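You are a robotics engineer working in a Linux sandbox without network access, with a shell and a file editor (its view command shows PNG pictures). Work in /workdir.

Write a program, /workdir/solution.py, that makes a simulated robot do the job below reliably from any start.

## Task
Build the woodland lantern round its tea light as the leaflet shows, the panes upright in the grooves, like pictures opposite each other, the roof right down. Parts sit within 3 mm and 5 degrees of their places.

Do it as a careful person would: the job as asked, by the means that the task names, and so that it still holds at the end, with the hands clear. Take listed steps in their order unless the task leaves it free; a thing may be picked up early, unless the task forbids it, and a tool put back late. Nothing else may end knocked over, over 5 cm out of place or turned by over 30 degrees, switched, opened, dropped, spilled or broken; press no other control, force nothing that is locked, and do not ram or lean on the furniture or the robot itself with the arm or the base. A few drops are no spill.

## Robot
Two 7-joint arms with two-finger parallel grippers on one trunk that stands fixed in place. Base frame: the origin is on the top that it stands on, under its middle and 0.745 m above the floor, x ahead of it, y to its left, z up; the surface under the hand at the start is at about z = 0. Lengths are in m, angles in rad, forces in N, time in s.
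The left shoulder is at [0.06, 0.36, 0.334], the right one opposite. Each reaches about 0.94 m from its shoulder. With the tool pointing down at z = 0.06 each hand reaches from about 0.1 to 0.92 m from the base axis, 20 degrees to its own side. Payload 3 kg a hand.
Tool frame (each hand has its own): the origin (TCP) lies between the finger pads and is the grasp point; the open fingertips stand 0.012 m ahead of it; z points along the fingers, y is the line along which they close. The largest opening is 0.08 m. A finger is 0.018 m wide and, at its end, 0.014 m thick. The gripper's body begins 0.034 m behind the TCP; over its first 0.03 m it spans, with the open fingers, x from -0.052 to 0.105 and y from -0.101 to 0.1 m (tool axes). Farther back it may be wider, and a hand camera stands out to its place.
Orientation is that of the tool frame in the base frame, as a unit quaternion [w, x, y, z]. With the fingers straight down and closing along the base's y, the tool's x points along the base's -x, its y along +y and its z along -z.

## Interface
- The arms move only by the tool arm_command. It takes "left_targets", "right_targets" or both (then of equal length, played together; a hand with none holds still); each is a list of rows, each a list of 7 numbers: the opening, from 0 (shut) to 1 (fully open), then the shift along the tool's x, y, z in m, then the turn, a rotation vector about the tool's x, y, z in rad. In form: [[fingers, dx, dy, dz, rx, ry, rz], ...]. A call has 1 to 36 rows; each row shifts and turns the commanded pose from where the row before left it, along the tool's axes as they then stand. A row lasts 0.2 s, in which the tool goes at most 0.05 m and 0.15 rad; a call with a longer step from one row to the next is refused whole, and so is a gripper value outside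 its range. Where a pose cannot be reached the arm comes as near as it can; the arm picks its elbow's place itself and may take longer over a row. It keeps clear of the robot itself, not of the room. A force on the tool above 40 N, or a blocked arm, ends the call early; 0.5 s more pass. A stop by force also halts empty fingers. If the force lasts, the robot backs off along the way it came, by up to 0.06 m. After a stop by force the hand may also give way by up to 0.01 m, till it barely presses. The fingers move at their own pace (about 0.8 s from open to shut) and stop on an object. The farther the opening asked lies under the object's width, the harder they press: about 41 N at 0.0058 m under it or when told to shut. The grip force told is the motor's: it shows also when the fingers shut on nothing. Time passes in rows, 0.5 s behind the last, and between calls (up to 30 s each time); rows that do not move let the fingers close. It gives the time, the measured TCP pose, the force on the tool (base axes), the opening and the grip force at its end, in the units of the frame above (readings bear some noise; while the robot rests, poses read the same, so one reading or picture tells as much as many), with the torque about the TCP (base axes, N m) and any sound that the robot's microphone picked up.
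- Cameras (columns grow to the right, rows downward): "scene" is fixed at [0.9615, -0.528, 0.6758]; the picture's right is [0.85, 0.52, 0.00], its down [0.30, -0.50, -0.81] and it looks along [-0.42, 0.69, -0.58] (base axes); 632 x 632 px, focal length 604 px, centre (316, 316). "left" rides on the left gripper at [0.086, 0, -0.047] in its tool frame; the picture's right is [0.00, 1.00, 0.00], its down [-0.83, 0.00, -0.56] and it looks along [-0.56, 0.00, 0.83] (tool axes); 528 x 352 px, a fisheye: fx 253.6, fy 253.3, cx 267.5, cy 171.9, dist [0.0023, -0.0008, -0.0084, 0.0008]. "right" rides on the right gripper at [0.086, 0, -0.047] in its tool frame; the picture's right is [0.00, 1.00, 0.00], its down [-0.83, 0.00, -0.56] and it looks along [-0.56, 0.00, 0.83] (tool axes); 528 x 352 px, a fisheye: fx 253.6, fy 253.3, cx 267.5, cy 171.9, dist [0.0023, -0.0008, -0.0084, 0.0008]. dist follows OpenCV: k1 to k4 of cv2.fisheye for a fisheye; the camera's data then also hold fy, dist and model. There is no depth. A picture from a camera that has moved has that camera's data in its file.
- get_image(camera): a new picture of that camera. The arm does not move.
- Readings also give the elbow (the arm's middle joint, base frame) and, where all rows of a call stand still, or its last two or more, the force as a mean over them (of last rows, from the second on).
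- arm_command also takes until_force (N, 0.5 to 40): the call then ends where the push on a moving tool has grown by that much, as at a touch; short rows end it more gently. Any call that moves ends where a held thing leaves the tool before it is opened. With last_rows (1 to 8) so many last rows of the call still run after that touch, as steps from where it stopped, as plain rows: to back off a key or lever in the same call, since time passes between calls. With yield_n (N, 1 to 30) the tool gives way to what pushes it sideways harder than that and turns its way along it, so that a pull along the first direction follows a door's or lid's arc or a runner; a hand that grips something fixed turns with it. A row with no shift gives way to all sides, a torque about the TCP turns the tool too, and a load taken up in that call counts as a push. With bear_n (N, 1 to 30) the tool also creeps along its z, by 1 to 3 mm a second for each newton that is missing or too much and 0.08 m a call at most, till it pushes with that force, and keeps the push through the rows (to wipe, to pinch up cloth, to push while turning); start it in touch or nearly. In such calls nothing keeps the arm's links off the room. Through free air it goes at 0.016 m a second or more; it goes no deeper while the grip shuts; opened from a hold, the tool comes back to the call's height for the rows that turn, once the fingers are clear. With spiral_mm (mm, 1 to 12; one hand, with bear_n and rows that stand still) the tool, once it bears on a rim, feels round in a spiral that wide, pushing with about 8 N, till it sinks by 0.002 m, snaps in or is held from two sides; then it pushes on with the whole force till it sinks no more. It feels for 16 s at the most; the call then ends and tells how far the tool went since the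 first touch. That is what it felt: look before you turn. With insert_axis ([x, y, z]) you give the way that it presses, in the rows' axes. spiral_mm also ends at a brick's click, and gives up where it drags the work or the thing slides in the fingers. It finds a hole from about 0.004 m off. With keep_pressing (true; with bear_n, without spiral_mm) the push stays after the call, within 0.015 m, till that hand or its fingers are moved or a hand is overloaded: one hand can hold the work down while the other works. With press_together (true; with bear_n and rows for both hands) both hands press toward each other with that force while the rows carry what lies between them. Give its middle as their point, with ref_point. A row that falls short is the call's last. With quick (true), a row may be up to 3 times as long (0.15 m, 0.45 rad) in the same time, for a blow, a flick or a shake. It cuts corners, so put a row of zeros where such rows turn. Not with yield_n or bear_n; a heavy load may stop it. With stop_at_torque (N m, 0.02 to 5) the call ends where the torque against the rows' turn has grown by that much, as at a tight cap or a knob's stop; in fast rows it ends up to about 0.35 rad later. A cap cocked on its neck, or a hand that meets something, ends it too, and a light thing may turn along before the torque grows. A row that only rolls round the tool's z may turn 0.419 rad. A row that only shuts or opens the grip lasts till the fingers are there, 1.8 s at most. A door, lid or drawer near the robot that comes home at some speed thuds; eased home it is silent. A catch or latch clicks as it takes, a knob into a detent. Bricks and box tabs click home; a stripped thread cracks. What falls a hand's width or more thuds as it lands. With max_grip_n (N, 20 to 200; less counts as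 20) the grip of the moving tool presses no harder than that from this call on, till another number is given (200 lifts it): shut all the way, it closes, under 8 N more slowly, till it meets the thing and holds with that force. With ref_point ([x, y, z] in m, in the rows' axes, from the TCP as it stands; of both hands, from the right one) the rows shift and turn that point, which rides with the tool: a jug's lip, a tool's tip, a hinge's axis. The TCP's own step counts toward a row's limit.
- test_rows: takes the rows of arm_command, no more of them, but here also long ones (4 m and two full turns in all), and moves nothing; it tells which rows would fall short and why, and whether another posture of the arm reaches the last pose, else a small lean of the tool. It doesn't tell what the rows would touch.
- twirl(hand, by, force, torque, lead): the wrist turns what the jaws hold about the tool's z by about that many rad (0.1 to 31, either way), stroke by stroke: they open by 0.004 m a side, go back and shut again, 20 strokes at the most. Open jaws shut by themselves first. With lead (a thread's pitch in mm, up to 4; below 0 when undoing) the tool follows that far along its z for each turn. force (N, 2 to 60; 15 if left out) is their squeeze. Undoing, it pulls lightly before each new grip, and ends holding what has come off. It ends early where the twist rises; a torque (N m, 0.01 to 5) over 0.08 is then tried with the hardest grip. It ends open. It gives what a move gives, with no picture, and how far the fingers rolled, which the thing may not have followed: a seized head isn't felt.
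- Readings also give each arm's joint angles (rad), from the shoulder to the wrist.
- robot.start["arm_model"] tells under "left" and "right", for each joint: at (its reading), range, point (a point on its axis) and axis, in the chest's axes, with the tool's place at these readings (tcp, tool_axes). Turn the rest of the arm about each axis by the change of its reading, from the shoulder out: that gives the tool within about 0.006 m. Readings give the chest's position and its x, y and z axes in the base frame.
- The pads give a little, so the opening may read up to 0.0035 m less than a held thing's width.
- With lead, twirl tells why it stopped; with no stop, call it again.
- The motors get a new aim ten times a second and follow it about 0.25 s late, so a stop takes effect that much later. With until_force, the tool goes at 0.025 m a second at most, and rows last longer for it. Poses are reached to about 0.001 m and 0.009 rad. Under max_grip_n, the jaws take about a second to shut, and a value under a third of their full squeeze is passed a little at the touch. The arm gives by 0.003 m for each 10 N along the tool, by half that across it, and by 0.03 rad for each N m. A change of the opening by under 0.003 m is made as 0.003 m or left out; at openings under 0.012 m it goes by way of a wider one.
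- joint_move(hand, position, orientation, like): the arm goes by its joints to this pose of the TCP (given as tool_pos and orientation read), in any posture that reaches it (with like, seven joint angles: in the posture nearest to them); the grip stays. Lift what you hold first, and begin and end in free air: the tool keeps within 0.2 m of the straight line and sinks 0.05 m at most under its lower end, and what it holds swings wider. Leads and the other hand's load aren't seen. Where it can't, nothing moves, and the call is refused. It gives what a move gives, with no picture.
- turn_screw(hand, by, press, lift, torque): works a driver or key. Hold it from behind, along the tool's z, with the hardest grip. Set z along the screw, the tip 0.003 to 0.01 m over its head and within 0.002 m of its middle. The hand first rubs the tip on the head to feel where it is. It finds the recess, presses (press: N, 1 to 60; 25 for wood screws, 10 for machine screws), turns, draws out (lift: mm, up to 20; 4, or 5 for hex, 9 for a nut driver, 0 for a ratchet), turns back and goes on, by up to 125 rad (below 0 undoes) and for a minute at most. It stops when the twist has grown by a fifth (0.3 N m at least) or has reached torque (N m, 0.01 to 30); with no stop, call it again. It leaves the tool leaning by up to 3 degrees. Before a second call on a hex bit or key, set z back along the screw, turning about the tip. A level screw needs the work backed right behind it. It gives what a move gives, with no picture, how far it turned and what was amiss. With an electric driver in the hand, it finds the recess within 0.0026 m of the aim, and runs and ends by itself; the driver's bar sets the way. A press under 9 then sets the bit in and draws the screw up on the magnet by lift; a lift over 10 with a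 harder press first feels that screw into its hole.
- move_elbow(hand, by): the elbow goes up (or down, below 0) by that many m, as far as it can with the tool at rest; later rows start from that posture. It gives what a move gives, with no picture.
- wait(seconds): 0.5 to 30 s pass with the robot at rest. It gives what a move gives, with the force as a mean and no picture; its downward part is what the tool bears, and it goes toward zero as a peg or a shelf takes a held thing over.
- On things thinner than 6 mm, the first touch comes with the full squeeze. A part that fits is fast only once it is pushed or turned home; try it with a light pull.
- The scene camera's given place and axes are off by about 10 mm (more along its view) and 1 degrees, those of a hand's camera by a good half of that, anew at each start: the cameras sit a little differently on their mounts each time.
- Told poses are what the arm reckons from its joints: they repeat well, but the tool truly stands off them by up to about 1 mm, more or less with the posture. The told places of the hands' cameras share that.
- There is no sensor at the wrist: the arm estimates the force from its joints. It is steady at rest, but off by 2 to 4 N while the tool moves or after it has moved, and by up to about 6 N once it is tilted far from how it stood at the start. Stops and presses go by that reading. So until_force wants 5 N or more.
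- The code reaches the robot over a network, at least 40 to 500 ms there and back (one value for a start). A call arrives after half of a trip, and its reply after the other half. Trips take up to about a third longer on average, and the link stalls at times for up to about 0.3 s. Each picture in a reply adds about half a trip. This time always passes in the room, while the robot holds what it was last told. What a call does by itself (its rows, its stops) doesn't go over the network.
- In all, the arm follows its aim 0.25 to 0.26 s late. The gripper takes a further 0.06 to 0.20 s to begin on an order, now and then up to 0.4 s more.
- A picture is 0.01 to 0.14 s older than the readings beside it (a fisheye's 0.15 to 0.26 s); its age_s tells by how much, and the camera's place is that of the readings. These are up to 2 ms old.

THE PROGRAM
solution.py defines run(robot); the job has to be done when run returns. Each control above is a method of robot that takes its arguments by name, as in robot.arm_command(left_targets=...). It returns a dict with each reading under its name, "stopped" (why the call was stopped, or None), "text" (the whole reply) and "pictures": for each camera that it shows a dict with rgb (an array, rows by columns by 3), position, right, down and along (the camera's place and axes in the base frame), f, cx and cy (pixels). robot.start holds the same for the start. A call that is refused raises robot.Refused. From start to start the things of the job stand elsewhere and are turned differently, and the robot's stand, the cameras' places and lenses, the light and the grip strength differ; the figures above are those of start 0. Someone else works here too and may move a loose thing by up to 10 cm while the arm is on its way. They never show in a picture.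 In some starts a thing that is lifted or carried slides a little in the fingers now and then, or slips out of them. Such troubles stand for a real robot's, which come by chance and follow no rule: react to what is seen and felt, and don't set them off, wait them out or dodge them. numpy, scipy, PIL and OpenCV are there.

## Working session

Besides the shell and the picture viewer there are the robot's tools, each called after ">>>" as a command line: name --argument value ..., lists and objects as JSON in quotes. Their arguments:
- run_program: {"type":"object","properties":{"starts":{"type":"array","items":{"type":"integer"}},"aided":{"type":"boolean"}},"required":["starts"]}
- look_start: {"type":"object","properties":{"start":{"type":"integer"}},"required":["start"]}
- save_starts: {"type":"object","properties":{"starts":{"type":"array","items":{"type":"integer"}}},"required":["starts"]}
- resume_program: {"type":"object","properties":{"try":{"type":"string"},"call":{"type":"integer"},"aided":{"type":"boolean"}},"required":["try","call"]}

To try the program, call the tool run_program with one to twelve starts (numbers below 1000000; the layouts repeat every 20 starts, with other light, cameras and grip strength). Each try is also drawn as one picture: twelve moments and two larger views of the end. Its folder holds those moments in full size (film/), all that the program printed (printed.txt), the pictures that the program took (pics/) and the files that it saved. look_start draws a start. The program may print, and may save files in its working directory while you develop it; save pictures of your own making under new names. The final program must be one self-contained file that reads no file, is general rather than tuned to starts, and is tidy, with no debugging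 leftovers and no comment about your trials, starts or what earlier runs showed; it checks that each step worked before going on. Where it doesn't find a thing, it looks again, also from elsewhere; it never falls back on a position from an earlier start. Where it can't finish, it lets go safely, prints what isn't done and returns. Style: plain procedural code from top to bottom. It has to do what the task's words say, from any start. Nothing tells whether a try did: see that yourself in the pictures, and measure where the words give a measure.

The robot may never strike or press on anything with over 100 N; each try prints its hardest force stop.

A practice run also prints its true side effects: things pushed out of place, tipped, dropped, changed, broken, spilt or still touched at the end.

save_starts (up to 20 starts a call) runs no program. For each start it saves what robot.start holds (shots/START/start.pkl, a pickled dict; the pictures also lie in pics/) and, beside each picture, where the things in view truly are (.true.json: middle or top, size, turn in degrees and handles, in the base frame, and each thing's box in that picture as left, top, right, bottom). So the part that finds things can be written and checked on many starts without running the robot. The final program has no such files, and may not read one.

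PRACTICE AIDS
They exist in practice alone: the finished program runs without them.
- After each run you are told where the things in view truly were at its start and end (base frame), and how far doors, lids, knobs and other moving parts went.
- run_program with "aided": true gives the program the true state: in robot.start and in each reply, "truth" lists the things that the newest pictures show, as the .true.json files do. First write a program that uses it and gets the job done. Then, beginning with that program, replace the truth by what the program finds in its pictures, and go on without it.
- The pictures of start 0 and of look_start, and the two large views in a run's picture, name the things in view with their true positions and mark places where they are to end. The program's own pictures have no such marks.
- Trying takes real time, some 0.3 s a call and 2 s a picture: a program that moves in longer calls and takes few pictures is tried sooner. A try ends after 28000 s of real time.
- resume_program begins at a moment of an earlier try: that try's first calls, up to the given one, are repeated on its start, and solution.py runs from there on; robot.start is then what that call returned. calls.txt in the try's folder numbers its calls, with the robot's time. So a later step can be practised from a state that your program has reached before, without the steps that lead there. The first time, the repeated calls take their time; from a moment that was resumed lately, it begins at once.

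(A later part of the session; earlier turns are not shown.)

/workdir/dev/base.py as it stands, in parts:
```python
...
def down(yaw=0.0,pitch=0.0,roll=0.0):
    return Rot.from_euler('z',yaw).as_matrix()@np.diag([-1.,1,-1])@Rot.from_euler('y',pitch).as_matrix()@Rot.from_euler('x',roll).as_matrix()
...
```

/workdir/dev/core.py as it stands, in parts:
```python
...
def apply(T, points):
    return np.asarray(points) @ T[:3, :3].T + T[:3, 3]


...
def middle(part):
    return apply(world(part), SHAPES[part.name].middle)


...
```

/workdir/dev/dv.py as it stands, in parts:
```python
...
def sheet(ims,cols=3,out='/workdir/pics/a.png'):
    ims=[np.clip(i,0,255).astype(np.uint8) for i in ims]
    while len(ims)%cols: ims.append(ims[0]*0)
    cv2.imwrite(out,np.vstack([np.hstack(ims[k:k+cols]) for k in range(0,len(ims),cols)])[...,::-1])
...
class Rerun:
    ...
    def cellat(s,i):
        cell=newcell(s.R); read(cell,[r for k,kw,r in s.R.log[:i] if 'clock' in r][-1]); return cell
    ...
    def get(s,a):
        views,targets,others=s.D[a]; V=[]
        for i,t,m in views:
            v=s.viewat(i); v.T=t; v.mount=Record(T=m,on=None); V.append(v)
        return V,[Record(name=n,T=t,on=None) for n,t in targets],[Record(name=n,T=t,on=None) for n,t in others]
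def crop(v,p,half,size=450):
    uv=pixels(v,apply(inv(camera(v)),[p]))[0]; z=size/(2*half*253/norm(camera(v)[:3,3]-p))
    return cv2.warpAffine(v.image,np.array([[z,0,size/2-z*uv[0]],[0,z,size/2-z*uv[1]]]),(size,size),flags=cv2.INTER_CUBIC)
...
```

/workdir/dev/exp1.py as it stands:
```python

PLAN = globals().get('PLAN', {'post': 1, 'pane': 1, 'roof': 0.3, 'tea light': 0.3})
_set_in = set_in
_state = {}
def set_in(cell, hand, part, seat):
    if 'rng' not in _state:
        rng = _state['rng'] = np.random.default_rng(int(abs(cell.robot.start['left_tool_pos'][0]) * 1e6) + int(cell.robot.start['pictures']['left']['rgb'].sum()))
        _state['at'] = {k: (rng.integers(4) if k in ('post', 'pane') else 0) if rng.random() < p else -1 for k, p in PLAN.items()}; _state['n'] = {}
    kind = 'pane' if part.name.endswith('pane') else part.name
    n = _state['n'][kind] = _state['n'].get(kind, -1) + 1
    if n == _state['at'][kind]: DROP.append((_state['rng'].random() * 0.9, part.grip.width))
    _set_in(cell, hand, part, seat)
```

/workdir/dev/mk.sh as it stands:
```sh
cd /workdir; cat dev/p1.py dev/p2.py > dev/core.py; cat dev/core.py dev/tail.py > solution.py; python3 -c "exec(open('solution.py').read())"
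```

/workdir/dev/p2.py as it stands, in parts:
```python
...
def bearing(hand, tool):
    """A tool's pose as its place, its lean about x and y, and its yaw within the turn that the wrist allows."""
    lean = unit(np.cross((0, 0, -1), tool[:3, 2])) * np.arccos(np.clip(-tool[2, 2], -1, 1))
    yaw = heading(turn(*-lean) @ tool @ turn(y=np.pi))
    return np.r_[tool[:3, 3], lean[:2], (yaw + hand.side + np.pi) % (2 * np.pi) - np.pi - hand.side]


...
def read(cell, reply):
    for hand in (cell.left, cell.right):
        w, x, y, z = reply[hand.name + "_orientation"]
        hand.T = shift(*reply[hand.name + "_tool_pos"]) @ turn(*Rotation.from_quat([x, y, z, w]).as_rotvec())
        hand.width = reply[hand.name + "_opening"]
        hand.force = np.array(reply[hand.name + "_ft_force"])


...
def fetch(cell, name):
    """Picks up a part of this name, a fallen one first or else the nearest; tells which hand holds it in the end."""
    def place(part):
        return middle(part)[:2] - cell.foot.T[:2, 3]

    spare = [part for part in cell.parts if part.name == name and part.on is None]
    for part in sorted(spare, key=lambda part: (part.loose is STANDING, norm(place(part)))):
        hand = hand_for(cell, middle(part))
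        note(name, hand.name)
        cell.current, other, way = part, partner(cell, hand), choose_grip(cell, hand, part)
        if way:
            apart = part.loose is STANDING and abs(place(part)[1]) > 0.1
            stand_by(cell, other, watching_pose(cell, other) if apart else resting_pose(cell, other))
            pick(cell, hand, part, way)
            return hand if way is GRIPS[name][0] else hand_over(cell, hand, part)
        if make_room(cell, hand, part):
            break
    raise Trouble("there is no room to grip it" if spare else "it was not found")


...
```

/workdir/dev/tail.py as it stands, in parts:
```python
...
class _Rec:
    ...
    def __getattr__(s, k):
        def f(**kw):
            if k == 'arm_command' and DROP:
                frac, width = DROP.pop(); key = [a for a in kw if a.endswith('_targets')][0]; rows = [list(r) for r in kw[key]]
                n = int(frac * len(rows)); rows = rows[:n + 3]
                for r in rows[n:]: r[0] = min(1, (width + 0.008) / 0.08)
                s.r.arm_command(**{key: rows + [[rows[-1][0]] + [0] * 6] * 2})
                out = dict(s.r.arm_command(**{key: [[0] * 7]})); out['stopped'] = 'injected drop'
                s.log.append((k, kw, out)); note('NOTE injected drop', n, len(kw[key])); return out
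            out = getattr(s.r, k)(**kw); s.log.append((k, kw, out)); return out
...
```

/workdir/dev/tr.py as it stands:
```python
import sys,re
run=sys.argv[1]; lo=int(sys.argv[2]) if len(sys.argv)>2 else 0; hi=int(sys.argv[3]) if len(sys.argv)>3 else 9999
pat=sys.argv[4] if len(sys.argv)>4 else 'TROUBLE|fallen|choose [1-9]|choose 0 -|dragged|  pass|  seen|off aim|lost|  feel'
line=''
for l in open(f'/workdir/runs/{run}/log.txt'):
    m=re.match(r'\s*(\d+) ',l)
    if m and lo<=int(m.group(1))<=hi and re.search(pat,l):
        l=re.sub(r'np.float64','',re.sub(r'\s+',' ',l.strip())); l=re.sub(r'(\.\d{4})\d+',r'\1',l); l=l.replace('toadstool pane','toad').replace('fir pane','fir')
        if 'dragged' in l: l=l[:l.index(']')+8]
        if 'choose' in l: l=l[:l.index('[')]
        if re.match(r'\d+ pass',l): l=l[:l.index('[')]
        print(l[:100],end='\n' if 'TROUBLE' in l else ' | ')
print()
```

```bash
cd /workdir && for s in 78 80 81 82 83 84; do echo == $s; python3 dev/tr.py 023_start$s 0 9999 'TROUBLE|fallen|choose [1-9]|choose 0 -|dragged|  pass|lost|refound' | grep -v '^$' | sed 's/TROUBLE /!/; s/fallen //g; s/there is no room to grip it/noroom/; s/injected drop/inj/; s/stopped in row.*held thing.*/SLIP/; s/it has to be set down.*/SETDOWN/' | tr '\n' ' ' | cut -c1-1300; echo; done; grep -h " rest " runs/023_start8[13]/log.txt | cut -c1-140 | awk 'NR%5==1'
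```

```text
== 78
204 !inj 234 fir 0.71 [455.4 -271.4 49.7] tilt 5 | 270 !inj 300 toad 0.93 [401. -111.5 10.6] tilt 92 | 308 dragged [11.5 -27.7 0. ] None [ | 308 !noroom 338 toad 0.97 [410.3 -119.8 9.6] tilt 90 | 338 choose 27 1.4  | 345 pass 0.0095  | 352 !there is no room for the other hand on it 384 toad 0.96 [565.7 -197. 9.9] tilt 90 | 384 choose 30 5.0  | 391 pass 0.0101  | 436 !inj 466 fir 0.18 [404.1 3.9 78. ] tilt 138 | 466 toad 0.77 [440.2 10.6 115. ] tilt 86 | 466 choose 60 -0.5  | 473 pass 0.0059  |  

== 80
183 !inj 213 fir 0.88 [423.7 -173.1 49. ] tilt 161 | 213 toad 0.89 [410.7 -220.8 50.9] tilt 5 | 213 choose 26 1.3  | 220 pass 0.0293  | 292 !inj 322 toad 0.96 [368.6 -242.4 11.6] tilt 104 | 322 choose 46 14.7  | 329 pass 0.0219  |  

== 81
98 !SLIP 128 post 0.6 [413.3 201.7 31.4] tilt 90 | 137 dragged [150. 0. 0.] None [ | 137 !noroom 167 post 0.61 [422.6 199.5 31.4] tilt 90 | 167 choose 2 6.4  | 174 pass 0.0227  | 304 !inj 334 fir 0.69 [511. -113.4 59.6] tilt 172 | 334 toad 0.66 [506.7 -114.8 53.6] tilt 7 | 334 choose 7 2.7  | 339 !the grip missed it 369 fir 0.68 [510.3 -113.3 60.3] tilt 174 | 369 toad 0.7 [508.9 -115.1 51.8] tilt 7 | 369 choose 5 4.2  | 375 !it slipped from the fingers 405 fir 0.86 [510. -81.1 61.8] tilt 154 | 405 choose 8 5.5  | 411 pass 0.0472  | 460 !inj 490 toad 0.91 [491.7 -29.6 24.3] tilt 77 | 490 choose 40 2.5  | 497 pass 0.0059  |  

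== 82
226 !inj 256 fir 0.72 [565. -157.9 58.5] tilt 15 | 289 !inj 319 toad 0.92 [534.3 -31.9 23.9] tilt 78 | 319 choose 30 3.1  | 326 pass 0.0094  | 371 !inj 401 toad 0.83 [494.9 -13.4 47.1] tilt 23 | 401 choose 85 9.1  | 408 !SETDOWN 440 toad 0.82 [641.5 -172.3 9.1] tilt 91 | 440 choose 30 6.1  | 448 pass 0.0101  |  

== 83
214 !inj 244 fir 0.69 [460.8 -133.2 60.4] tilt 6 | 244 toad 0.57 [457.3 -120.8 55.1] tilt 90 | 249 !the grip missed it 279 fir 0.84 [458.1 -133.4 60.1] tilt 6 | 279 toad 0.65 [455.7 -121.2 54.8] tilt 91 | 284 !the grip missed it 314 fir 0.67 [457.8 -132.9 59.8] tilt 6 | 314 toad 0.53 [456. -115.6 55.8] tilt 7 | 319 !the grip missed it 349 fir 0.66 [458.2 -132.8 60.6] tilt 6 | 349 toad 0.6 [455.7 -115.6 54.6] tilt 9 | 349 choose 9 2.9  | 355 !SETDOWN 387 fir 0.81 [561.1 -197.3 10.6] tilt 90 | 387 choose 30 5.7  | 394 pass 0.0097  | 434 !it is not where it was seen 497 !inj 527 toad 0.94 [326.5 -211.7 26.8] tilt 80 | 527 choose 60 15.9  | 534 pass 0.0037  |  

== 84
204 !inj 234 fir 0.67 [514.1 -107.1 49.3] tilt 13 | 234 toad 0.8 [506.4 -166.8 51.4] tilt 7 | 294 !inj 324 toad 0.98 [475.4 -158. 16.8] tilt 89 | 324 choose 92 -1.7  | 331 !SETDOWN 363 toad 0.97 [614.6 -205. 10.5] tilt 90 | 363 choose 60 5.3  | 370 pass 0.0057  |  

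105   rest left [0.1 0.1 0.4 -3.8 -1.7 -2.4] [0.1 -0.2 0. 2.4 0. 1.2 0.1] None
131   rest right [0.3 0.1 -0.3 2. -1.7 0.2] [0.4 -0.2 -0.1 2.3 0. 1.2 0.3] None
175   rest right [-0.2 -0.1 0.2 -0.2 -3.6 2. ] [0.4 -0.2 -0.1 2.3 0. 1.2 0.3] None
333   rest right [0. -0.1 0. 2.2 0.3 -1.8] [0.4 -0.2 -0.1 2.3 0. 1.2 0.3] None
382   rest left [-0.1 0.1 -0.1 -1.6 -3.6 -4.2] [0.1 -0.2 -0. 2.4 0. 1.2 0.1] None
427   rest right [0.4 -0.1 -0.4 -1.8 -1.7 -2.2] [0.4 -0.2 -0.1 2.3 0. 1.2 0.3] None
498   rest left [0.1 -0. -0.1 2. -1.7 0.2] [0.1 -0.2 0. 2.4 0. 1.2 0.1] None
243   rest right [0.2 0.2 -0.1 -0.4 0.3 4. ] [0.4 -0.2 -0.1 2.3 0. 1.2 0.3] None
291   rest left [0.1 0. 0. -2. -1.7 -0.2] [0. -0.2 -0. 2.4 0. 1.2 0. ] None
328   rest right [0.2 0.3 -0.3 -3.4 2.3 -6.4] [0.4 -0.2 -0.1 2.3 0.1 1.2 0.3] None
376   rest left [0.2 0. 0.2 1.8 -1.7 2.2] [0.1 -0.2 -0. 2.4 0. 1.2 0. ] None
443   rest right [-0.5 0. -0.3 0.4 -3.6 -4. ] [0.4 -0.2 -0.1 2.3 0. 1.2 0.3] None
516   rest left [-0.3 0.2 -0.5 -1.6 2.3 -4.2] [0.1 -0.2 -0. 2.4 0. 1.2 0. ] None
```

```bash
cd /workdir && cat > /tmp/q.py <<'E'
exec(open('/workdir/dev/dv.py').read())
for run in sorted(glob.glob('/workdir/runs/023*')):
    X=Rerun(run.split('/')[-1]); L=X.R.log; J=[]
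    for i,(k,kw,r) in enumerate(L):
        if k=='joint_move':
            h=kw['hand']; p=[q for _,_,q in L[:i] if 'clock' in q][-1]; J.append((abs(np.array(r[h+'_joint angles'])-p[h+'_joint angles']).max(),r['clock']-p['clock'],r['stopped']))
        if k=='arm_command' and r['stopped'] and not any(t in r['stopped'] for t in('as much as was asked','injected','left the tool')):
            h='left' if 'left_targets' in kw else 'right'; c=X.cellat(i+1); print(run[-2:],i,h,bearing(getattr(c,h),getattr(c,h).T),r[h+'_ft_force'],r[h+'_opening'],len(kw[h+'_targets']),[a for a in kw if 'targets' not in a],r['stopped'][:330])
    print(run[-2:],len(J),np.sort([j[0] for j in J])[::-1][:5],{j[2] for j in J})
print([r['text'][-400:] for k,kw,r in L if k=='joint_move'][0])
E
python3 /tmp/q.py
```

```text
78 27 [2.218 1.335 0.954 0.527 0.265] {None}
80 12 [0.832 0.604 0.338 0.269 0.255] {None}
81 32 [2.377 0.571 0.488 0.391 0.337] {None}
82 324 right [ 0.551 -0.058  0.029  0.254  0.004  2.131] [1.9, -0.1, 1.4] 0.0719 1 ['max_grip_n'] stopped in row 1 (right hand): the force on the tool passed its limit at 40 N (the readings are from after the stop); the commanded pose is now the measured one
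82 20 [0.59  0.384 0.38  0.29  0.284] {None}
83 32 [1.149 0.744 0.614 0.291 0.223] {None}
84 329 right [ 0.48  -0.129  0.028 -0.233 -0.073  1.362] [2.4, 0.2, 0.9] 0.0715 1 ['max_grip_n'] stopped in row 1 (right hand): the force on the tool passed its limit at 40 N (the readings are from after the stop); the commanded pose is now the measured one
84 14 [0.806 0.792 0.759 0.311 0.281] {None}
0.4795, -0.2855, 0.3092]
right_orientation: [-0.099, 0.001, 0.995, 0.003]
right_ft_force: [1.0, 1.4, 0.2]
right_ft_torque: [-0.08, 0.27, 0.17]
right_opening: 0.0795
right_grasp_force: 0.0
right_joint angles: [-0.506, -0.281, 0.632, 2.344, 0.199, 1.234, 0.007]
right_elbow: [0.0629, -0.3059, 0.656]
chest position: [-0.0001, 0.0, 0.3339]
chest axes: [[1.0, 0.0, 0.0], [0.0, 1.0, 0.0], [0.0, 0.0, 1.0]]
```

```bash
cd /workdir && cat > dev/sm.sh <<'E'
for d in /workdir/runs/$1_*; do r=$(basename $d); echo "== $r $(tail -1 $d/log.txt | cut -c1-100)"; python3 /workdir/dev/tr.py $r 0 9999 'TROUBLE|fallen|choose [1-9]|choose 0 -|dragged|  pass|lost|refound' | grep -v '^$' | sed 's/TROUBLE /!/; s/fallen //g; s/there is no room to grip it/noroom/; s/injected drop/inj/; s/stopped in row.*held thing.*/SLIP/; s/it has to be set down.*/SETDOWN/; s/ | /|/g; s/\.[0-9]\([] ]\)/\1/g' | tr '\n' ' ' | cut -c1-${2:-900}; echo; done
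E
sh dev/mk.sh && cat dev/exp1.py >> solution.py
```

```text
(no output)
```

>>> run_program --starts '[85,86,87,88,89,90,91,92]' --aided true

```text
start 85: the program ran to its end; ended at 620 s after 411 calls; force stops 0; side effects: none; picture: runs/024_start85/film.png
truly, at the start (base frame, m): electric tea light middle [0.695, 0.136, 0.028], turned -99.0 degrees; grooved post middle [0.46, 0.096, 0.059], turned 90.0 degrees; grooved post middle [0.46, 0.142, 0.059], turned 90.0 degrees; grooved post middle [0.46, 0.188, 0.059], turned 90.0 degrees; grooved post middle [0.46, 0.234, 0.059], turned 90.0 degrees; fir pane middle [0.465, -0.215, 0.05], turned 90.0 degrees; toadstool pane middle [0.465, -0.32, 0.05], turned 90.0 degrees; toadstool pane middle [0.56, -0.215, 0.05], turned 90.0 degrees; fir pane middle [0.56, -0.32, 0.05], turned 90.0 degrees; lantern roof middle [0.576, 0.208, 0.036], turned -91.0 degrees; lantern foot middle [0.54, -0.05, 0.019], turned 90.0 degrees; lantern kit board middle [0.575, -0.05, 0.012], turned 90.0 degrees; lantern leaflet middle [0.297, -0.173, 0.133], turned 91.0 degrees
truly, at the end (base frame, m): grooved post middle [0.5, -0.091, 0.065], turned -179.0 degrees; grooved post middle [0.499, -0.011, 0.065], turned -179.0 degrees; grooved post middle [0.58, -0.09, 0.065], turned -179.0 degrees; grooved post middle [0.579, -0.01, 0.065], turned 91.0 degrees; fir pane middle [0.499, -0.051, 0.07], turned 91.0 degrees; toadstool pane middle [0.54, -0.09, 0.07], turned 1.0 degrees; fir pane middle [0.579, -0.049, 0.07], turned 91.0 degrees; lantern roof middle [0.539, -0.05, 0.135], turned -89.0 degrees; lantern leaflet middle [0.297, -0.173, 0.133], turned 91.0 degrees; lantern foot middle [0.539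, -0.05, 0.019], turned 91.0 degrees; lantern kit board middle [0.575, -0.05, 0.012], turned 90.0 degrees
408   gauge [1. 1. 0.78 0.46] seat [-0.2 -0. 0.1 -0.2 5.1 -1.7]
410 done
 calls 410 cpu 101

start 86: the program ran to its end; ended at 1478 s after 681 calls; force stops 0; side effects: none; picture: runs/024_start86/film.png
truly, at the start (base frame, m): electric tea light middle [0.68, 0.186, 0.028], turned 48.0 degrees; grooved post middle [0.46, 0.246, 0.059], turned 90.0 degrees; grooved post middle [0.46, 0.292, 0.059], turned 90.0 degrees; grooved post middle [0.46, 0.338, 0.059], turned 90.0 degrees; grooved post middle [0.46, 0.384, 0.059], turned 90.0 degrees; fir pane middle [0.465, -0.065, 0.05], turned 90.0 degrees; toadstool pane middle [0.465, -0.17, 0.05], turned 90.0 degrees; toadstool pane middle [0.56, -0.065, 0.05], turned 90.0 degrees; fir pane middle [0.56, -0.17, 0.05], turned 90.0 degrees; lantern roof middle [0.573, 0.351, 0.036], turned -30.0 degrees; lantern foot middle [0.54, 0.1, 0.019], turned 90.0 degrees; lantern kit board middle [0.575, 0.1, 0.012], turned 90.0 degrees; lantern leaflet middle [0.279, 0.064, 0.133], turned 92.0 degrees
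truly, at the end (base frame, m): electric tea light middle [0.541, 0.1, 0.041], turned 41.0 degrees; grooved post middle [0.501, 0.059, 0.065], turned -180.0 degrees; grooved post middle [0.5, 0.14, 0.065], turned -180.0 degrees; grooved post middle [0.581, 0.06, 0.065], turned -180.0 degrees; grooved post middle [0.58, 0.14, 0.065], turned 90.0 degrees; fir pane middle [0.514, -0.014, 0.016], turned 95.0 degrees; toadstool pane middle [0.465, -0.17, 0.05], turned 90.0 degrees; toadstool pane middle [0.56, -0.065, 0.05], turned 90.0 degrees; fir pane middle [0.501, 0.099, 0.07], turned 90.0 degrees; lantern roof middle [0.573, 0.351, 0.036], turned -30.0 degrees; lantern leaflet middle [0.279, 0.064, 0.133], turned 92.0 degrees; lantern foot middle [0.54, 0.1, 0.019], turned 90.0 degrees; lantern kit board middle [0.575, 0.1, 0.012], turned 90.0 degrees
677   rest left [0.4 -0.4 0.1 2. 0.3 0.2] [0. -0.2 -0. 2.4 -0. 1.2 -0. ] None
679   rest right [-0.1 -0.5 0.3 -2.2 0.3 1.8] [0.2 -0.2 0.1 2.3 0.1 1.2 0.3] None
 calls 680 cpu 346

start 87: the program ran to its end; ended at 1212 s after 606 calls; force stops 1, the hardest at 40 N; side effects: none; picture: runs/024_start87/film.png
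truly, at the start (base frame, m): electric tea light middle [0.651, 0.213, 0.028], turned -156.0 degrees; grooved post middle [0.41, 0.196, 0.059], turned 90.0 degrees; grooved post middle [0.41, 0.242, 0.059], turned 90.0 degrees; grooved post middle [0.41, 0.288, 0.059], turned 90.0 degrees; grooved post middle [0.41, 0.334, 0.059], turned 90.0 degrees; fir pane middle [0.415, -0.115, 0.05], turned 90.0 degrees; toadstool pane middle [0.415, -0.22, 0.05], turned 90.0 degrees; toadstool pane middle [0.51, -0.115, 0.05], turned 90.0 degrees; fir pane middle [0.51, -0.22, 0.05], turned 90.0 degrees; lantern roof middle [0.513, 0.277, 0.036], turned 16.0 degrees; lantern foot middle [0.49, 0.05, 0.019], turned 90.0 degrees; lantern kit board middle [0.525, 0.05, 0.012], turned 90.0 degrees; lantern leaflet middle [0.244, 0.038, 0.133], turned 93.0 degrees
truly, at the end (base frame, m): grooved post middle [0.466, 0.02, 0.065], turned 170.0 degrees; grooved post middle [0.545, 0.006, 0.065], turned 80.0 degrees; grooved post middle [0.479, 0.098, 0.065], turned 170.0 degrees; grooved post middle [0.558, 0.085, 0.065], turned 80.0 degrees; fir pane middle [0.472, 0.059, 0.07], turned -100.0 degrees; toadstool pane middle [0.519, 0.092, 0.07], turned -10.0 degrees; toadstool pane middle [0.506, 0.013, 0.07], turned -10.0 degrees; fir pane middle [0.551, 0.045, 0.07], turned 80.0 degrees; lantern roof middle [0.512, 0.052, 0.135], turned 80.0 degrees; lantern foot middle [0.512, 0.052, 0.019], turned 80.0 degrees; lantern kit board middle [0.533, 0.054, 0.012], turned 90.0 degrees; lantern leaflet middle [0.244, 0.038, 0.133], turned 93.0 degrees
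603   gauge [0.95 0.98 0.8 0.49] seat [0.1 0. -0.2 0. 5.7 -3.7]
605 done
 calls 605 cpu 226

start 88: the program ran to its end; ended at 1219 s after 589 calls; force stops 0; side effects: none; picture: runs/024_start88/film.png
truly, at the start (base frame, m): electric tea light middle [0.714, 0.175, 0.028], turned -58.0 degrees; grooved post middle [0.46, 0.146, 0.059], turned 90.0 degrees; grooved post middle [0.46, 0.192, 0.059], turned 90.0 degrees; grooved post middle [0.46, 0.238, 0.059], turned 90.0 degrees; grooved post middle [0.46, 0.284, 0.059], turned 90.0 degrees; fir pane middle [0.465, -0.165, 0.05], turned 90.0 degrees; toadstool pane middle [0.465, -0.27, 0.05], turned 90.0 degrees; toadstool pane middle [0.56, -0.165, 0.05], turned 90.0 degrees; fir pane middle [0.56, -0.27, 0.05], turned 90.0 degrees; lantern roof middle [0.602, 0.308, 0.036], turned -142.0 degrees; lantern foot middle [0.54, 0.0, 0.019], turned 90.0 degrees; lantern kit board middle [0.575, 0.0, 0.012], turned 90.0 degrees; lantern leaflet middle [0.284, -0.025, 0.133], turned 86.0 degrees
truly, at the end (base frame, m): grooved post middle [0.502, -0.041, 0.065], turned 180.0 degrees; grooved post middle [0.502, 0.039, 0.065], turned 180.0 degrees; grooved post middle [0.582, -0.042, 0.065], turned 180.0 degrees; grooved post middle [0.582, 0.038, 0.065], turned 90.0 degrees; fir pane middle [0.502, -0.001, 0.07], turned 90.0 degrees; toadstool pane middle [0.542, -0.041, 0.07], turned 0.0 degrees; fir pane middle [0.582, -0.002, 0.07], turned 90.0 degrees; lantern roof middle [0.541, -0.002, 0.135], turned -90.0 degrees; lantern leaflet middle [0.284, -0.025, 0.133], turned 86.0 degrees; lantern foot middle [0.542, -0.002, 0.019], turned 90.0 degrees; lantern kit board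 middle [0.578, -0.001, 0.012], turned 90.0 degrees
585   gauge [0.97 1. 0.78 0.53] seat [-0.2 -0.1 -0.1 -4.3 3.3 -3.6]
587 done
 calls 587 cpu 169

start 89: the program ran to its end; ended at 1369 s after 715 calls; force stops 0; side effects: none; picture: runs/024_start89/film.png
truly, at the start (base frame, m): electric tea light middle [0.717, 0.107, 0.028], turned 168.0 degrees; grooved post middle [0.46, 0.146, 0.059], turned 90.0 degrees; grooved post middle [0.46, 0.192, 0.059], turned 90.0 degrees; grooved post middle [0.46, 0.238, 0.059], turned 90.0 degrees; grooved post middle [0.46, 0.284, 0.059], turned 90.0 degrees; fir pane middle [0.465, -0.165, 0.05], turned 90.0 degrees; toadstool pane middle [0.465, -0.27, 0.05], turned 90.0 degrees; toadstool pane middle [0.56, -0.165, 0.05], turned 90.0 degrees; fir pane middle [0.56, -0.27, 0.05], turned 90.0 degrees; lantern roof middle [0.606, 0.261, 0.036], turned -59.0 degrees; lantern leaflet middle [0.292, -0.1, 0.133], turned 90.0 degrees; lantern foot middle [0.54, 0.0, 0.019], turned 90.0 degrees; lantern kit board middle [0.575, 0.0, 0.012], turned 90.0 degrees
truly, at the end (base frame, m): electric tea light middle [0.541, -0.001, 0.041], turned 91.0 degrees; grooved post middle [0.5, -0.041, 0.065], turned 90.0 degrees; grooved post middle [0.5, 0.039, 0.065], turned 180.0 degrees; grooved post middle [0.58, -0.041, 0.065], turned 180.0 degrees; grooved post middle [0.58, 0.039, 0.065], turned 90.0 degrees; fir pane middle [0.515, -0.138, 0.016], turned 1.0 degrees; toadstool pane middle [0.465, -0.27, 0.05], turned 90.0 degrees; toadstool pane middle [0.56, -0.165, 0.05], turned 90.0 degrees; fir pane middle [0.501, -0.001, 0.07], turned 90.0 degrees; lantern roof middle [0.606, 0.261,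 0.036], turned -59.0 degrees; lantern leaflet middle [0.292, -0.1, 0.133], turned 90.0 degrees; lantern foot middle [0.54, -0.001, 0.019], turned 90.0 degrees; lantern kit board middle [0.575, 0.0, 0.012], turned 90.0 degrees
710   rest left [-0. 0.2 0.1 -4.2 0.3 1.6] [0.1 -0.2 0.1 2.3 0.1 1.2 0.1] None
712   rest right [-0.1 -0.3 -0.4 3.8 -1.7 2.4] [0.1 -0.2 0. 2.3 0. 1.2 0.1] None
 calls 713 cpu 358

start 90: the program ran to its end; ended at 890 s after 557 calls; force stops 0; side effects: none; picture: runs/024_start90/film.png
truly, at the start (base frame, m): electric tea light middle [0.667, 0.011, 0.028], turned -173.0 degrees; grooved post middle [0.41, 0.046, 0.059], turned 90.0 degrees; grooved post middle [0.41, 0.092, 0.059], turned 90.0 degrees; grooved post middle [0.41, 0.138, 0.059], turned 90.0 degrees; grooved post middle [0.41, 0.184, 0.059], turned 90.0 degrees; fir pane middle [0.415, -0.265, 0.05], turned 90.0 degrees; toadstool pane middle [0.415, -0.37, 0.05], turned 90.0 degrees; toadstool pane middle [0.51, -0.265, 0.05], turned 90.0 degrees; fir pane middle [0.51, -0.37, 0.05], turned 90.0 degrees; lantern roof middle [0.572, 0.139, 0.036], turned 1.0 degrees; lantern foot middle [0.49, -0.1, 0.019], turned 90.0 degrees; lantern leaflet middle [0.25, -0.132, 0.133], turned 90.0 degrees; lantern kit board middle [0.525, -0.1, 0.012], turned 90.0 degrees
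truly, at the end (base frame, m): grooved post middle [0.452, -0.14, 0.065], turned 180.0 degrees; grooved post middle [0.531, -0.14, 0.065], turned 180.0 degrees; grooved post middle [0.532, -0.06, 0.065], turned 89.0 degrees; toadstool pane middle [0.492, -0.14, 0.07], turned 0.0 degrees; fir pane middle [0.532, -0.1, 0.07], turned 90.0 degrees; lantern roof middle [0.492, -0.1, 0.135], turned 0.0 degrees; lantern foot middle [0.492, -0.1, 0.019], turned 90.0 degrees; lantern kit board middle [0.525, -0.1, 0.012], turned 90.0 degrees; lantern leaflet middle [0.25, -0.132, 0.133], turned 90.0 degrees
553   gauge [1. 1. 0.73 0.44] seat [-0.2 0.1 -0.2 -1.3 1.5 0.9]
555 done
 calls 555 cpu 152

start 91: the program ran to its end; ended at 1481 s after 742 calls; force stops 0; side effects: none; picture: runs/024_start91/film.png
truly, at the start (base frame, m): electric tea light middle [0.62, 0.121, 0.028], turned 134.0 degrees; grooved post middle [0.46, 0.146, 0.059], turned 90.0 degrees; grooved post middle [0.46, 0.192, 0.059], turned 90.0 degrees; grooved post middle [0.46, 0.238, 0.059], turned 90.0 degrees; grooved post middle [0.46, 0.284, 0.059], turned 90.0 degrees; fir pane middle [0.465, -0.165, 0.05], turned 90.0 degrees; toadstool pane middle [0.465, -0.27, 0.05], turned 90.0 degrees; toadstool pane middle [0.56, -0.165, 0.05], turned 90.0 degrees; fir pane middle [0.56, -0.27, 0.05], turned 90.0 degrees; lantern roof middle [0.596, 0.268, 0.036], turned 131.0 degrees; lantern foot middle [0.54, 0.0, 0.019], turned 90.0 degrees; lantern kit board middle [0.575, 0.0, 0.012], turned 90.0 degrees
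truly, at the end (base frame, m): electric tea light middle [0.542, -0.002, 0.041], turned 133.0 degrees; grooved post middle [0.501, -0.041, 0.065], turned 180.0 degrees; grooved post middle [0.501, 0.039, 0.065], turned 180.0 degrees; grooved post middle [0.581, -0.042, 0.065], turned 180.0 degrees; grooved post middle [0.581, 0.038, 0.065], turned 89.0 degrees; fir pane middle [0.501, -0.002, 0.07], turned 90.0 degrees; toadstool pane middle [0.429, -0.13, 0.014], turned 128.0 degrees; toadstool pane middle [0.541, -0.042, 0.07], turned 0.0 degrees; fir pane middle [0.581, -0.002, 0.07], turned 90.0 degrees; lantern roof middle [0.596, 0.268, 0.036], turned 131.0 degrees; lantern foot middle [0.541, -0.002, 0.019], turned 90.0 degrees; lantern leaflet middle [0.28, -0.007, 0.133], turned 86.0 degrees; lantern kit board middle [0.575, 0.0, 0.012], turned 90.0 degrees
738   rest left [-0.1 -0.2 -0.2 0. -1.7 0. ] [0.3 -0.2 -0.1 2.3 0. 1.2 0.2] None
740   rest right [0.1 0.2 -0.2 0.2 -3.6 -2. ] [0.1 -0.2 0.1 2.3 0. 1.2 0.1] None
 calls 741 cpu 359

start 92: the program ran to its end; ended at 873 s after 455 calls; force stops 0; side effects: none; picture: runs/024_start92/film.png
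truly, at the start (base frame, m): electric tea light middle [0.689, 0.149, 0.028], turned 36.0 degrees; grooved post middle [0.46, 0.146, 0.059], turned 90.0 degrees; grooved post middle [0.46, 0.192, 0.059], turned 90.0 degrees; grooved post middle [0.46, 0.238, 0.059], turned 90.0 degrees; grooved post middle [0.46, 0.284, 0.059], turned 90.0 degrees; fir pane middle [0.465, -0.165, 0.05], turned 90.0 degrees; toadstool pane middle [0.465, -0.27, 0.05], turned 90.0 degrees; toadstool pane middle [0.56, -0.165, 0.05], turned 90.0 degrees; fir pane middle [0.56, -0.27, 0.05], turned 90.0 degrees; lantern roof middle [0.595, 0.272, 0.036], turned 124.0 degrees; lantern foot middle [0.54, 0.0, 0.019], turned 90.0 degrees; lantern kit board middle [0.575, 0.0, 0.012], turned 90.0 degrees; lantern leaflet middle [0.293, -0.017, 0.133], turned 90.0 degrees
truly, at the end (base frame, m): grooved post middle [0.499, -0.036, 0.065], turned 179.0 degrees; grooved post middle [0.5, 0.044, 0.065], turned 179.0 degrees; grooved post middle [0.579, -0.037, 0.065], turned 179.0 degrees; grooved post middle [0.58, 0.043, 0.065], turned 89.0 degrees; fir pane middle [0.5, 0.004, 0.07], turned 90.0 degrees; toadstool pane middle [0.541, 0.044, 0.07], turned -1.0 degrees; toadstool pane middle [0.54, -0.036, 0.07], turned -1.0 degrees; fir pane middle [0.58, 0.003, 0.07], turned 89.0 degrees; lantern roof middle [0.54, 0.004, 0.135], turned 179.0 degrees; lantern leaflet middle [0.293, -0.017, 0.133], turned 90.0 degrees; lantern foot middle [0.54, 0.004, 0.019], turned 89.0 degrees; lantern kit board middle [0.575, 0.0, 0.012], turned 90.0 degrees
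451   gauge [0.95 1. 0.78 0.56] seat [-0.1 0. -0.3 1.9 -0.4 1.1]
453 done
 calls 453 cpu 148
```

```bash
cd /workdir && sh dev/sm.sh 024 1000; cat > /tmp/q.py <<'E'
exec(open('/workdir/dev/dv.py').read())
ims=[]
for s in (86,89,91):
    X=Rerun(f'024_start{s}'); a=[k for k in sorted(X.D) if len(X.D[k][0])==4][-1]; V,T,O=X.get(a); p=middle(T[0])
    for v in V[:2]: ims.append(crop(v,p,.13,330))
sheet(ims,3)
E
python3 /tmp/q.py
```

```text
== 024_start85 410 done
166 !inj 196 post 0.77 [459 234 60] tilt 1|233 !inj 263 fir 0.75 [473 -102 44] tilt 89|263 choose 20 4 |269 pass 0.0200 | 

== 024_start86 679   rest right [-0.1 -0.5 0.3 -2.2 0.3 1.8] [0.2 -0.2 0.1 2.3 0.1 1.2 0.3] None
42 !inj 72 tea light 0.91 [563 86 48] tilt 2|106 !inj 254 !SLIP 284 fir 0.89 [513 -13 17] tilt 82|310 !noroom 340 fir 0.89 [514. -12 16] tilt 83|340 !noroom 370 fir 0.87 [513 -12 15] tilt 83|370 !noroom 400 fir 0.85 [514 -13 16] tilt 83|400 !noroom 430 fir 0.88 [513 -13 17. ] tilt 83|430 !noroom 460 fir 0.88 [513 -12 16] tilt 83|460 !noroom 490 fir 0 [513 -12 15] tilt 83|490 !noroom 520 fir 0.83 [514 -12 16] tilt 82|520 !noroom 550 fir 0.89 [514 -13 16] tilt 83|550 !noroom 580 fir 0.89 [513 -12 16] tilt 83|580 !noroom 610 fir 0.89 [514 -12 16] tilt 83|610 !noroom 640 fir 0.85 [513 -13. 17. ] tilt 81|640 !noroom 670 fir 0.88 [513 -13 17] tilt 83|670 !noroom 

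== 024_start87 605 done
73 !inj 103 post 0.53 [373. 139 17. ] tilt 90|111 dragged [27 -11 0. ] None [|111 !noroom 141 post 0.56 [398 127 18] tilt 91|149 dragged [138 57 0. ] stoppe|149 !noroom 179 post 0.69 [404 130 17] tilt 90|188 dragged [138 57 0. ] None [|188 !noroom 218 post 0.55 [406 130 17] tilt 90|218 post 0.56 [418. 291 58] tilt 3|227 dragged [138 57 0. ] None [|227 !noroom 257 post 0.57 [427 135 17] tilt 90|257 choose 12 3 |264 pass 0.0039 |307 !it is not where it was seen 337 post 0.67 [418 293 59] tilt 1|424 !inj 454 fir 0.89 [397 -41 10] tilt 89|454 choose 68 2 |461 pass 0.0059 | 

== 024_start88 587 done
156 !inj 248 !inj 278 fir 0.95 [615 -166 10] tilt 91|286 dragged [92 -38 0. ] None [|286 !noroom 316 fir 0 [623 -170. 10] tilt 90|324 dragged [70 -70 0. ] None [|324 !noroom 354 fir 0.79 [665 -211. 9] tilt 91|354 choose 91 5 |361 !SETDOWN 393 fir 0.82 [670 -304 9] tilt 89|393 choose 60 5 |400 pass 0.0057 |496 !inj 529 !it is not where it was seen 

== 024_start89 712   rest right [-0.1 -0.3 -0.4 3.8 -1.7 2.4] [0.1 -0.2 0. 2.3 0. 1.2 0.1] None
41 !inj 71 tea light 0.76 [543 1 45] tilt 22|107 !inj 137 post 0.81 [494 -21 79] tilt 0|230 !SLIP 260 post 0.87 [526 200 17. ] tilt 90|260 choose 6 3 |267 pass 0.0187 |314 !inj 344 fir 0.91 [515 -139 15] tilt 91|373 !noroom 403 fir 0.87 [515 -138. 13] tilt 93|403 !noroom 433 fir 0.91 [515 -138 16] tilt 90|433 !noroom 463 fir 0 [515 -138 15] tilt 91|463 !noroom 493 fir 0 [515 -139 15] tilt 91|493 !noroom 523 fir 0.89 [515 -139 16] tilt 91|523 !noroom 553 fir 0.92 [515 -138 15] tilt 90|553 !noroom 583 fir 0.89 [515 -139 14] tilt 91|583 !noroom 613 fir 0.89 [515 -139 16. ] tilt 91|613 !noroom 643 fir 0.89 [515 -138 14] tilt 92|643 !noroom 673 fir 0.85 [514 -139. 14] tilt 92|673 !noroom 703 fir 0.86 [515 -139 15] tilt 91|703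 !noroom 

== 024_start90 555 done
42 !inj 219 !inj 333 !inj 363 toad 0.94 [522 -297 18] tilt 95|363 choose 30 1 |370 pass 0.0102 |373 !SLIP 403 toad 0.94 [500 -220 17] tilt 90|412 dragged [138 -57 0. ] None [|412 !noroom 442 toad 0.79 [635. -271. 9] tilt 91|442 choose 30 6 |449 pass 0.0097 | 

== 024_start91 740   rest right [0.1 0.2 -0.2 0.2 -3.6 -2. ] [0.1 -0.2 0.1 2.3 0. 1.2 0.1] None
75 !inj 105 post 0.91 [500 -41 65] tilt 1|311 !inj 341 toad 0 [427 -131 14] tilt 100|341 !noroom 371 toad 0.94 [428 -131 14. ] tilt 99|371 !noroom 401 toad 0.92 [428 -130 14] tilt 100|401 !noroom 431 toad 0.95 [428 -130 13] tilt 99|431 !noroom 461 toad 0.91 [428 -131 14] tilt 99|461 !noroom 491 toad 0.95 [428 -130 14] tilt 99|491 !noroom 521 toad 0.93 [428 -130 13] tilt 100|521 !noroom 551 toad 0.95 [428 -130 14] tilt 100|551 !noroom 581 toad 0.91 [428. -131 14] tilt 99|581 !noroom 611 toad 0.95 [428 -131 14] tilt 100|611 !noroom 641 toad 0.94 [428 -130 14. ] tilt 99|641 !noroom 671 toad 0.93 [428 -130 13] tilt 99|671 !noroom 701 toad 0.91 [428. -131 14] tilt 99|701 !noroom 731 toad 0.93 [428 -130 13] tilt 99|731 !noroom 

== 024_start92 453 done
97 !inj 127 post 0.92 [500 45 66] tilt 1|127 post 0.51 [461 239 70] tilt 176|225 !inj 255 fir 0.72 [463 -164 49] tilt 1|377 !inj 407 roof 0.88 [572 175 33] tilt 140|407 choose 2 21 |414 pass 0.0184 | 
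```

View /workdir/pics/a.png

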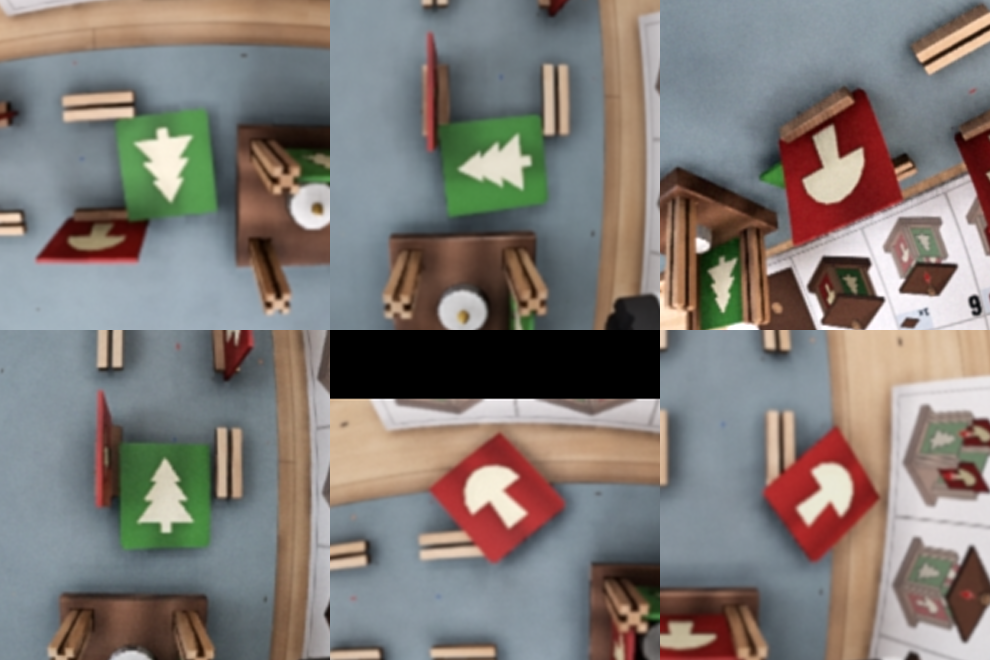

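```bash
cd /workdir && cat > /tmp/q.py <<'E'
exec(open('/workdir/dev/dv.py').read())
for run in ['023_start78','023_start81','024_start87','024_start88','024_start90']:
    X=Rerun(run); L=X.R.log; last=-9
    for i,(k,kw,r) in enumerate(L):
        if k=='arm_command' and 'bear_n' in kw:
            h='left' if 'left_targets' in kw else 'right'
            def tip(j): c=X.cellat(j+1); return (apply(getattr(c,h).T,(0,0,.012))*1e3).round(1), (bearing(getattr(c,h),getattr(c,h).T)[3:]).round(2), L[j][2][h+'_ft_force']
            if i>last+1:
                a=max(k for k in X.D if k<i and len(X.D[k][0])==4); T=X.D[a][1][0]
                tr=[t for j in range(i-30,i) if L[j][0]=='get_image' for t in L[j][2]['truth'] if T[0] in t['name'] and t['tilt']>45]
                print(run,i,T[0],tr[-1]['centre'] if tr else None, tr[-1]['yaw'] if tr else None); print('  hover',*tip(i-2)); print('  touch',*tip(i-1),bool(L[i-1][2]['stopped']))
            print('  end  ',*tip(i),len(kw[h+'_targets']),round(r['clock']-L[i-1][2]['clock'],1),(r['stopped'] or '')[:80]); last=i
print(r'', [r['text'][-500:] for k,kw,r in L if 'bear_n' in kw][0])
E
python3 /tmp/q.py; grep RES runs/021_*/log.txt | cut -c1-150 | head -24
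```

```text
023_start78 307 toadstool pane [0.402, -0.111, 0.011] 60.0
  hover [ 401.3 -111.5   24.2] [-0.   -0.    1.57] [-1.5, -0.1, 1.3]
  touch [ 400.9 -111.8   11.9] [-0.   -0.    1.57] [-0.6, -0.1, 2.2] True
  end   [ 411.7 -137.8   12.1] [ 0.   -0.    1.57] [-3.5, 4.6, 6.6] 10 3.1 
023_start81 135 post [0.411, 0.198, 0.031] 91.0
  hover [420.3 199.9  47.5] [ 0.1   0.23 -0.4 ] [-0.8, -1.1, 1.2]
  touch [420.7 199.9  39.9] [ 0.09  0.23 -0.39] [-0.7, -1.2, 0.6] True
  end   [521.  200.8  11.1] [ 0.09  0.23 -0.39] [-4.1, -2.9, 7.7] 36 8.1 
  end   [562.1 200.   11.1] [ 0.09  0.23 -0.4 ] [-7.8, -1.9, 9.2] 14 3.7 
024_start87 110 post [0.373, 0.138, 0.017] -14.0
  hover [375.9 128.9  42.1] [ 0.19  0.46 -0.39] [-0.5, -0.7, 1.4]
  touch [376.1 128.7  29.7] [ 0.19  0.46 -0.39] [-0.8, -0.5, 2.8] True
  end   [401.  118.3  29.3] [ 0.19  0.46 -0.39] [-5.2, 1.9, 11.7] 11 3.0 
024_start87 148 post [0.399, 0.128, 0.017] -13.0
  hover [403.7 118.4  43.5] [ 0.18  0.18 -0.79] [0.8, 0.0, 1.1]
  touch [404.  118.5  27.6] [ 0.18  0.18 -0.79] [-0.1, 0.3, 1.0] True
  end   [413.3 122.3  27.4] [ 0.17  0.18 -0.79] [-1.1, -0.4, 1.3] 36 1.8 stopped in row 6 (left hand): the force on the tool passed its limit at 40 N (th
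024_start87 186 post [0.405, 0.13, 0.017] -13.0
  hover [412.2 126.5  35.9] [ 0.1   0.23 -0.39] [0.3, -0.6, 1.0]
  touch [412.2 126.8  27.6] [ 0.1   0.23 -0.39] [0.2, -0.8, 1.2] True
  end   [505.4 168.7  11.5] [ 0.1   0.23 -0.39] [-4.6, -2.0, 8.9] 36 8.0 
  end   [546.9 186.4  11.4] [ 0.1   0.23 -0.39] [-3.3, -2.3, 8.0] 15 3.7 
024_start87 225 post [0.407, 0.13, 0.017] -14.0
  hover [412.4 121.5  31.3] [ 0.18  0.18 -0.79] [-0.6, -0.6, 0.3]
  touch [412.6 121.1  27.6] [ 0.18  0.18 -0.79] [0.2, -0.8, 0.4] True
  end   [509.7 166.4  11.6] [ 0.18  0.18 -0.79] [-2.7, -1.9, 5.1] 36 8.0 
  end   [548.3 182.7  11.4] [ 0.18  0.18 -0.79] [-3.7, -2.9, 7.7] 14 3.5 
024_start88 285 fir pane [0.616, -0.166, 0.011] 3.0
  hover [ 622.  -178.7   24.4] [-0.   0.5  0. ] [0.7, -0.3, 2.2]
  touch [ 622.4 -178.8   16.8] [-0.   0.5  0. ] [0.7, -1.3, 2.7] True
  end   [ 711.6 -214.4   13.8] [-0.    0.5   0.01] [-4.3, 0.4, 11.2] 34 7.9 
024_start88 323 fir pane [0.624, -0.169, 0.011] 3.0
  hover [ 629.2 -181.9   24.8] [-0.2   0.46  0.39] [1.0, -2.0, 1.0]
  touch [ 630.2 -181.4   16.9] [-0.2   0.46  0.39] [0.1, 0.0, 2.0] True
  end   [ 698.9 -251.3   15.7] [-0.19  0.46  0.39] [-0.4, 1.3, 8.6] 34 7.8 
024_start90 410 toadstool pane [0.5, -0.221, 0.018] -63.0
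  hover [ 517.  -223.7   31.5] [-0.    0.    1.57] [0.8, -1.0, 0.8]
  touch [ 517.5 -223.2   21.5] [-0.    0.    1.57] [1.0, -0.4, 0.5] True
  end   [ 618.6 -262.9   12.5] [ 0.   -0.    1.57] [-1.1, -0.1, 4.5] 36 7.8 
  end   [ 658.2 -278.    12.3] [0.   0.   1.57] [-3.2, 0.9, 5.5] 14 3.4 
  0.3411, 0.658]
right_tool_pos: [0.6186, -0.2629, 0.0245]
right_orientation: [0.0, -0.707, 0.708, 0.0]
right_ft_force: [-1.1, -0.1, 4.5]
right_ft_torque: [0.04, 0.07, 0.1]
right_opening: 0.0
right_grasp_force: 15.8
right_joint angles: [0.026, 0.607, 0.129, 2.115, -0.178, 0.429, -1.274]
right_elbow: [0.307, -0.343, 0.5471]
right joints allow a turn about the tool's z of: [4.189, -2.967]
chest position: [0.0001, 0.0003, 0.3341]
chest axes: [[1.0, 0.0, 0.0001], [0.0, 1.0, 0.0], [-0.0001, 0.0, 1.0]]
runs/021_start76/log.txt: 51 RES 0 0 6 0.008 0 way [-13.3 -70. 0. ] got [-10. -59. 0.] -89.0 [1. 3.8 7.7] [0.575, 0.0, 0.012]
runs/021_start76/log.txt: 58 RES 0 0 6 0.008 4 way [-3.3 70. 0. ] got [-1. 40. 0.] -90.0 [0. -0.4 0.3] [0.575, 0.0, 0.012]
runs/021_start76/log.txt: 65 RES 0.25 0 6 0.008 4 way [-2.3 -70. 0. ] got [-1. -62. 0.] -91.0 [0.2 5.2 6.9] [0.575, 0.0, 0.012]
runs/021_start77/log.txt: 52 RES 0 0 6 0.008 0 way [-8. -70. 0.] got [-9. 97. 0.] -83.0 [0.4 3.7 3.4] [0.476, 0.097, 0.012]
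runs/021_start77/log.txt: 59 RES 0 0 6 0.008 4 way [1. -70. 0.] got [2. -67. 0.] -83.0 [-0.6 4.1 7.7] [0.476, 0.097, 0.012]
runs/021_start77/log.txt: 66 RES 0.25 0 6 0.008 4 way [-1. -70. 0.] got [1. -46. 0.] -83.0 [1.9 2.4 5.6] [0.476, 0.097, 0.012]
runs/021_start77/log.txt: 73 RES -0.4 0 6 0.008 4 way [-2. -70. 0.] got [-1. -57. 0.] -84.0 [0.8 1.6 6.1] [0.476, 0.097, 0.012]
runs/021_start77/log.txt: 80 RES 0 0 4 0.008 4 way [-1. 70. 0.] got [1. 55. 0.] -84.0 [-1.3 -2.8 7.5] [0.476, 0.097, 0.012]
runs/021_start77/log.txt: 87 RES 0.25 0 4 0.008 4 way [-2. -70. 0.] got [-1. -45. 0.] -86.0 [1.3 1.8 1.6] [0.476, 0.097, 0.012]
runs/021_start77/log.txt: 94 RES 0 0 6 0.003 4 way [-1. 70. 0.] got [1. 65. 0.] -86.0 [0.1 -2.3 5.1] [0.476, 0.097, 0.012]
runs/021_start77/log.txt:101 RES 0.25 0 6 0.003 4 way [-2. -70. 0.] got [-2. -67. 0.] -85.0 [0.5 0.2 4.5] [0.476, 0.097, 0.012]
runs/021_start77/log.txt:108 RES 0 0.03 6 0.008 4 way [-0. 70. 0.] got [2. 51. 0.] -86.0 [1.1 -3.8 6.7] [0.476, 0.097, 0.012]
runs/021_start77/log.txt:115 RES 0 0 6 0.016 4 way [-2. -70. 0.] got [0. -62. 0.] -84.0 [0.6 0.9 6.2] [0.476, 0.097, 0.012]
runs/021_start77/log.txt:122 RES 0 0 0 0.008 0 way [-2. 70. 0.] got [-2. 67. 0.] -87.0 [0. -3.2 5.3] [0.476, 0.097, 0.012]
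runs/021_start77/log.txt:129 RES 0.25 0 0 0.008 0 way [-0. -70. 0.] got [1. -66. 0.] -87.0 [1.9 2.4 4.9] [0.476, 0.097, 0.012]
```

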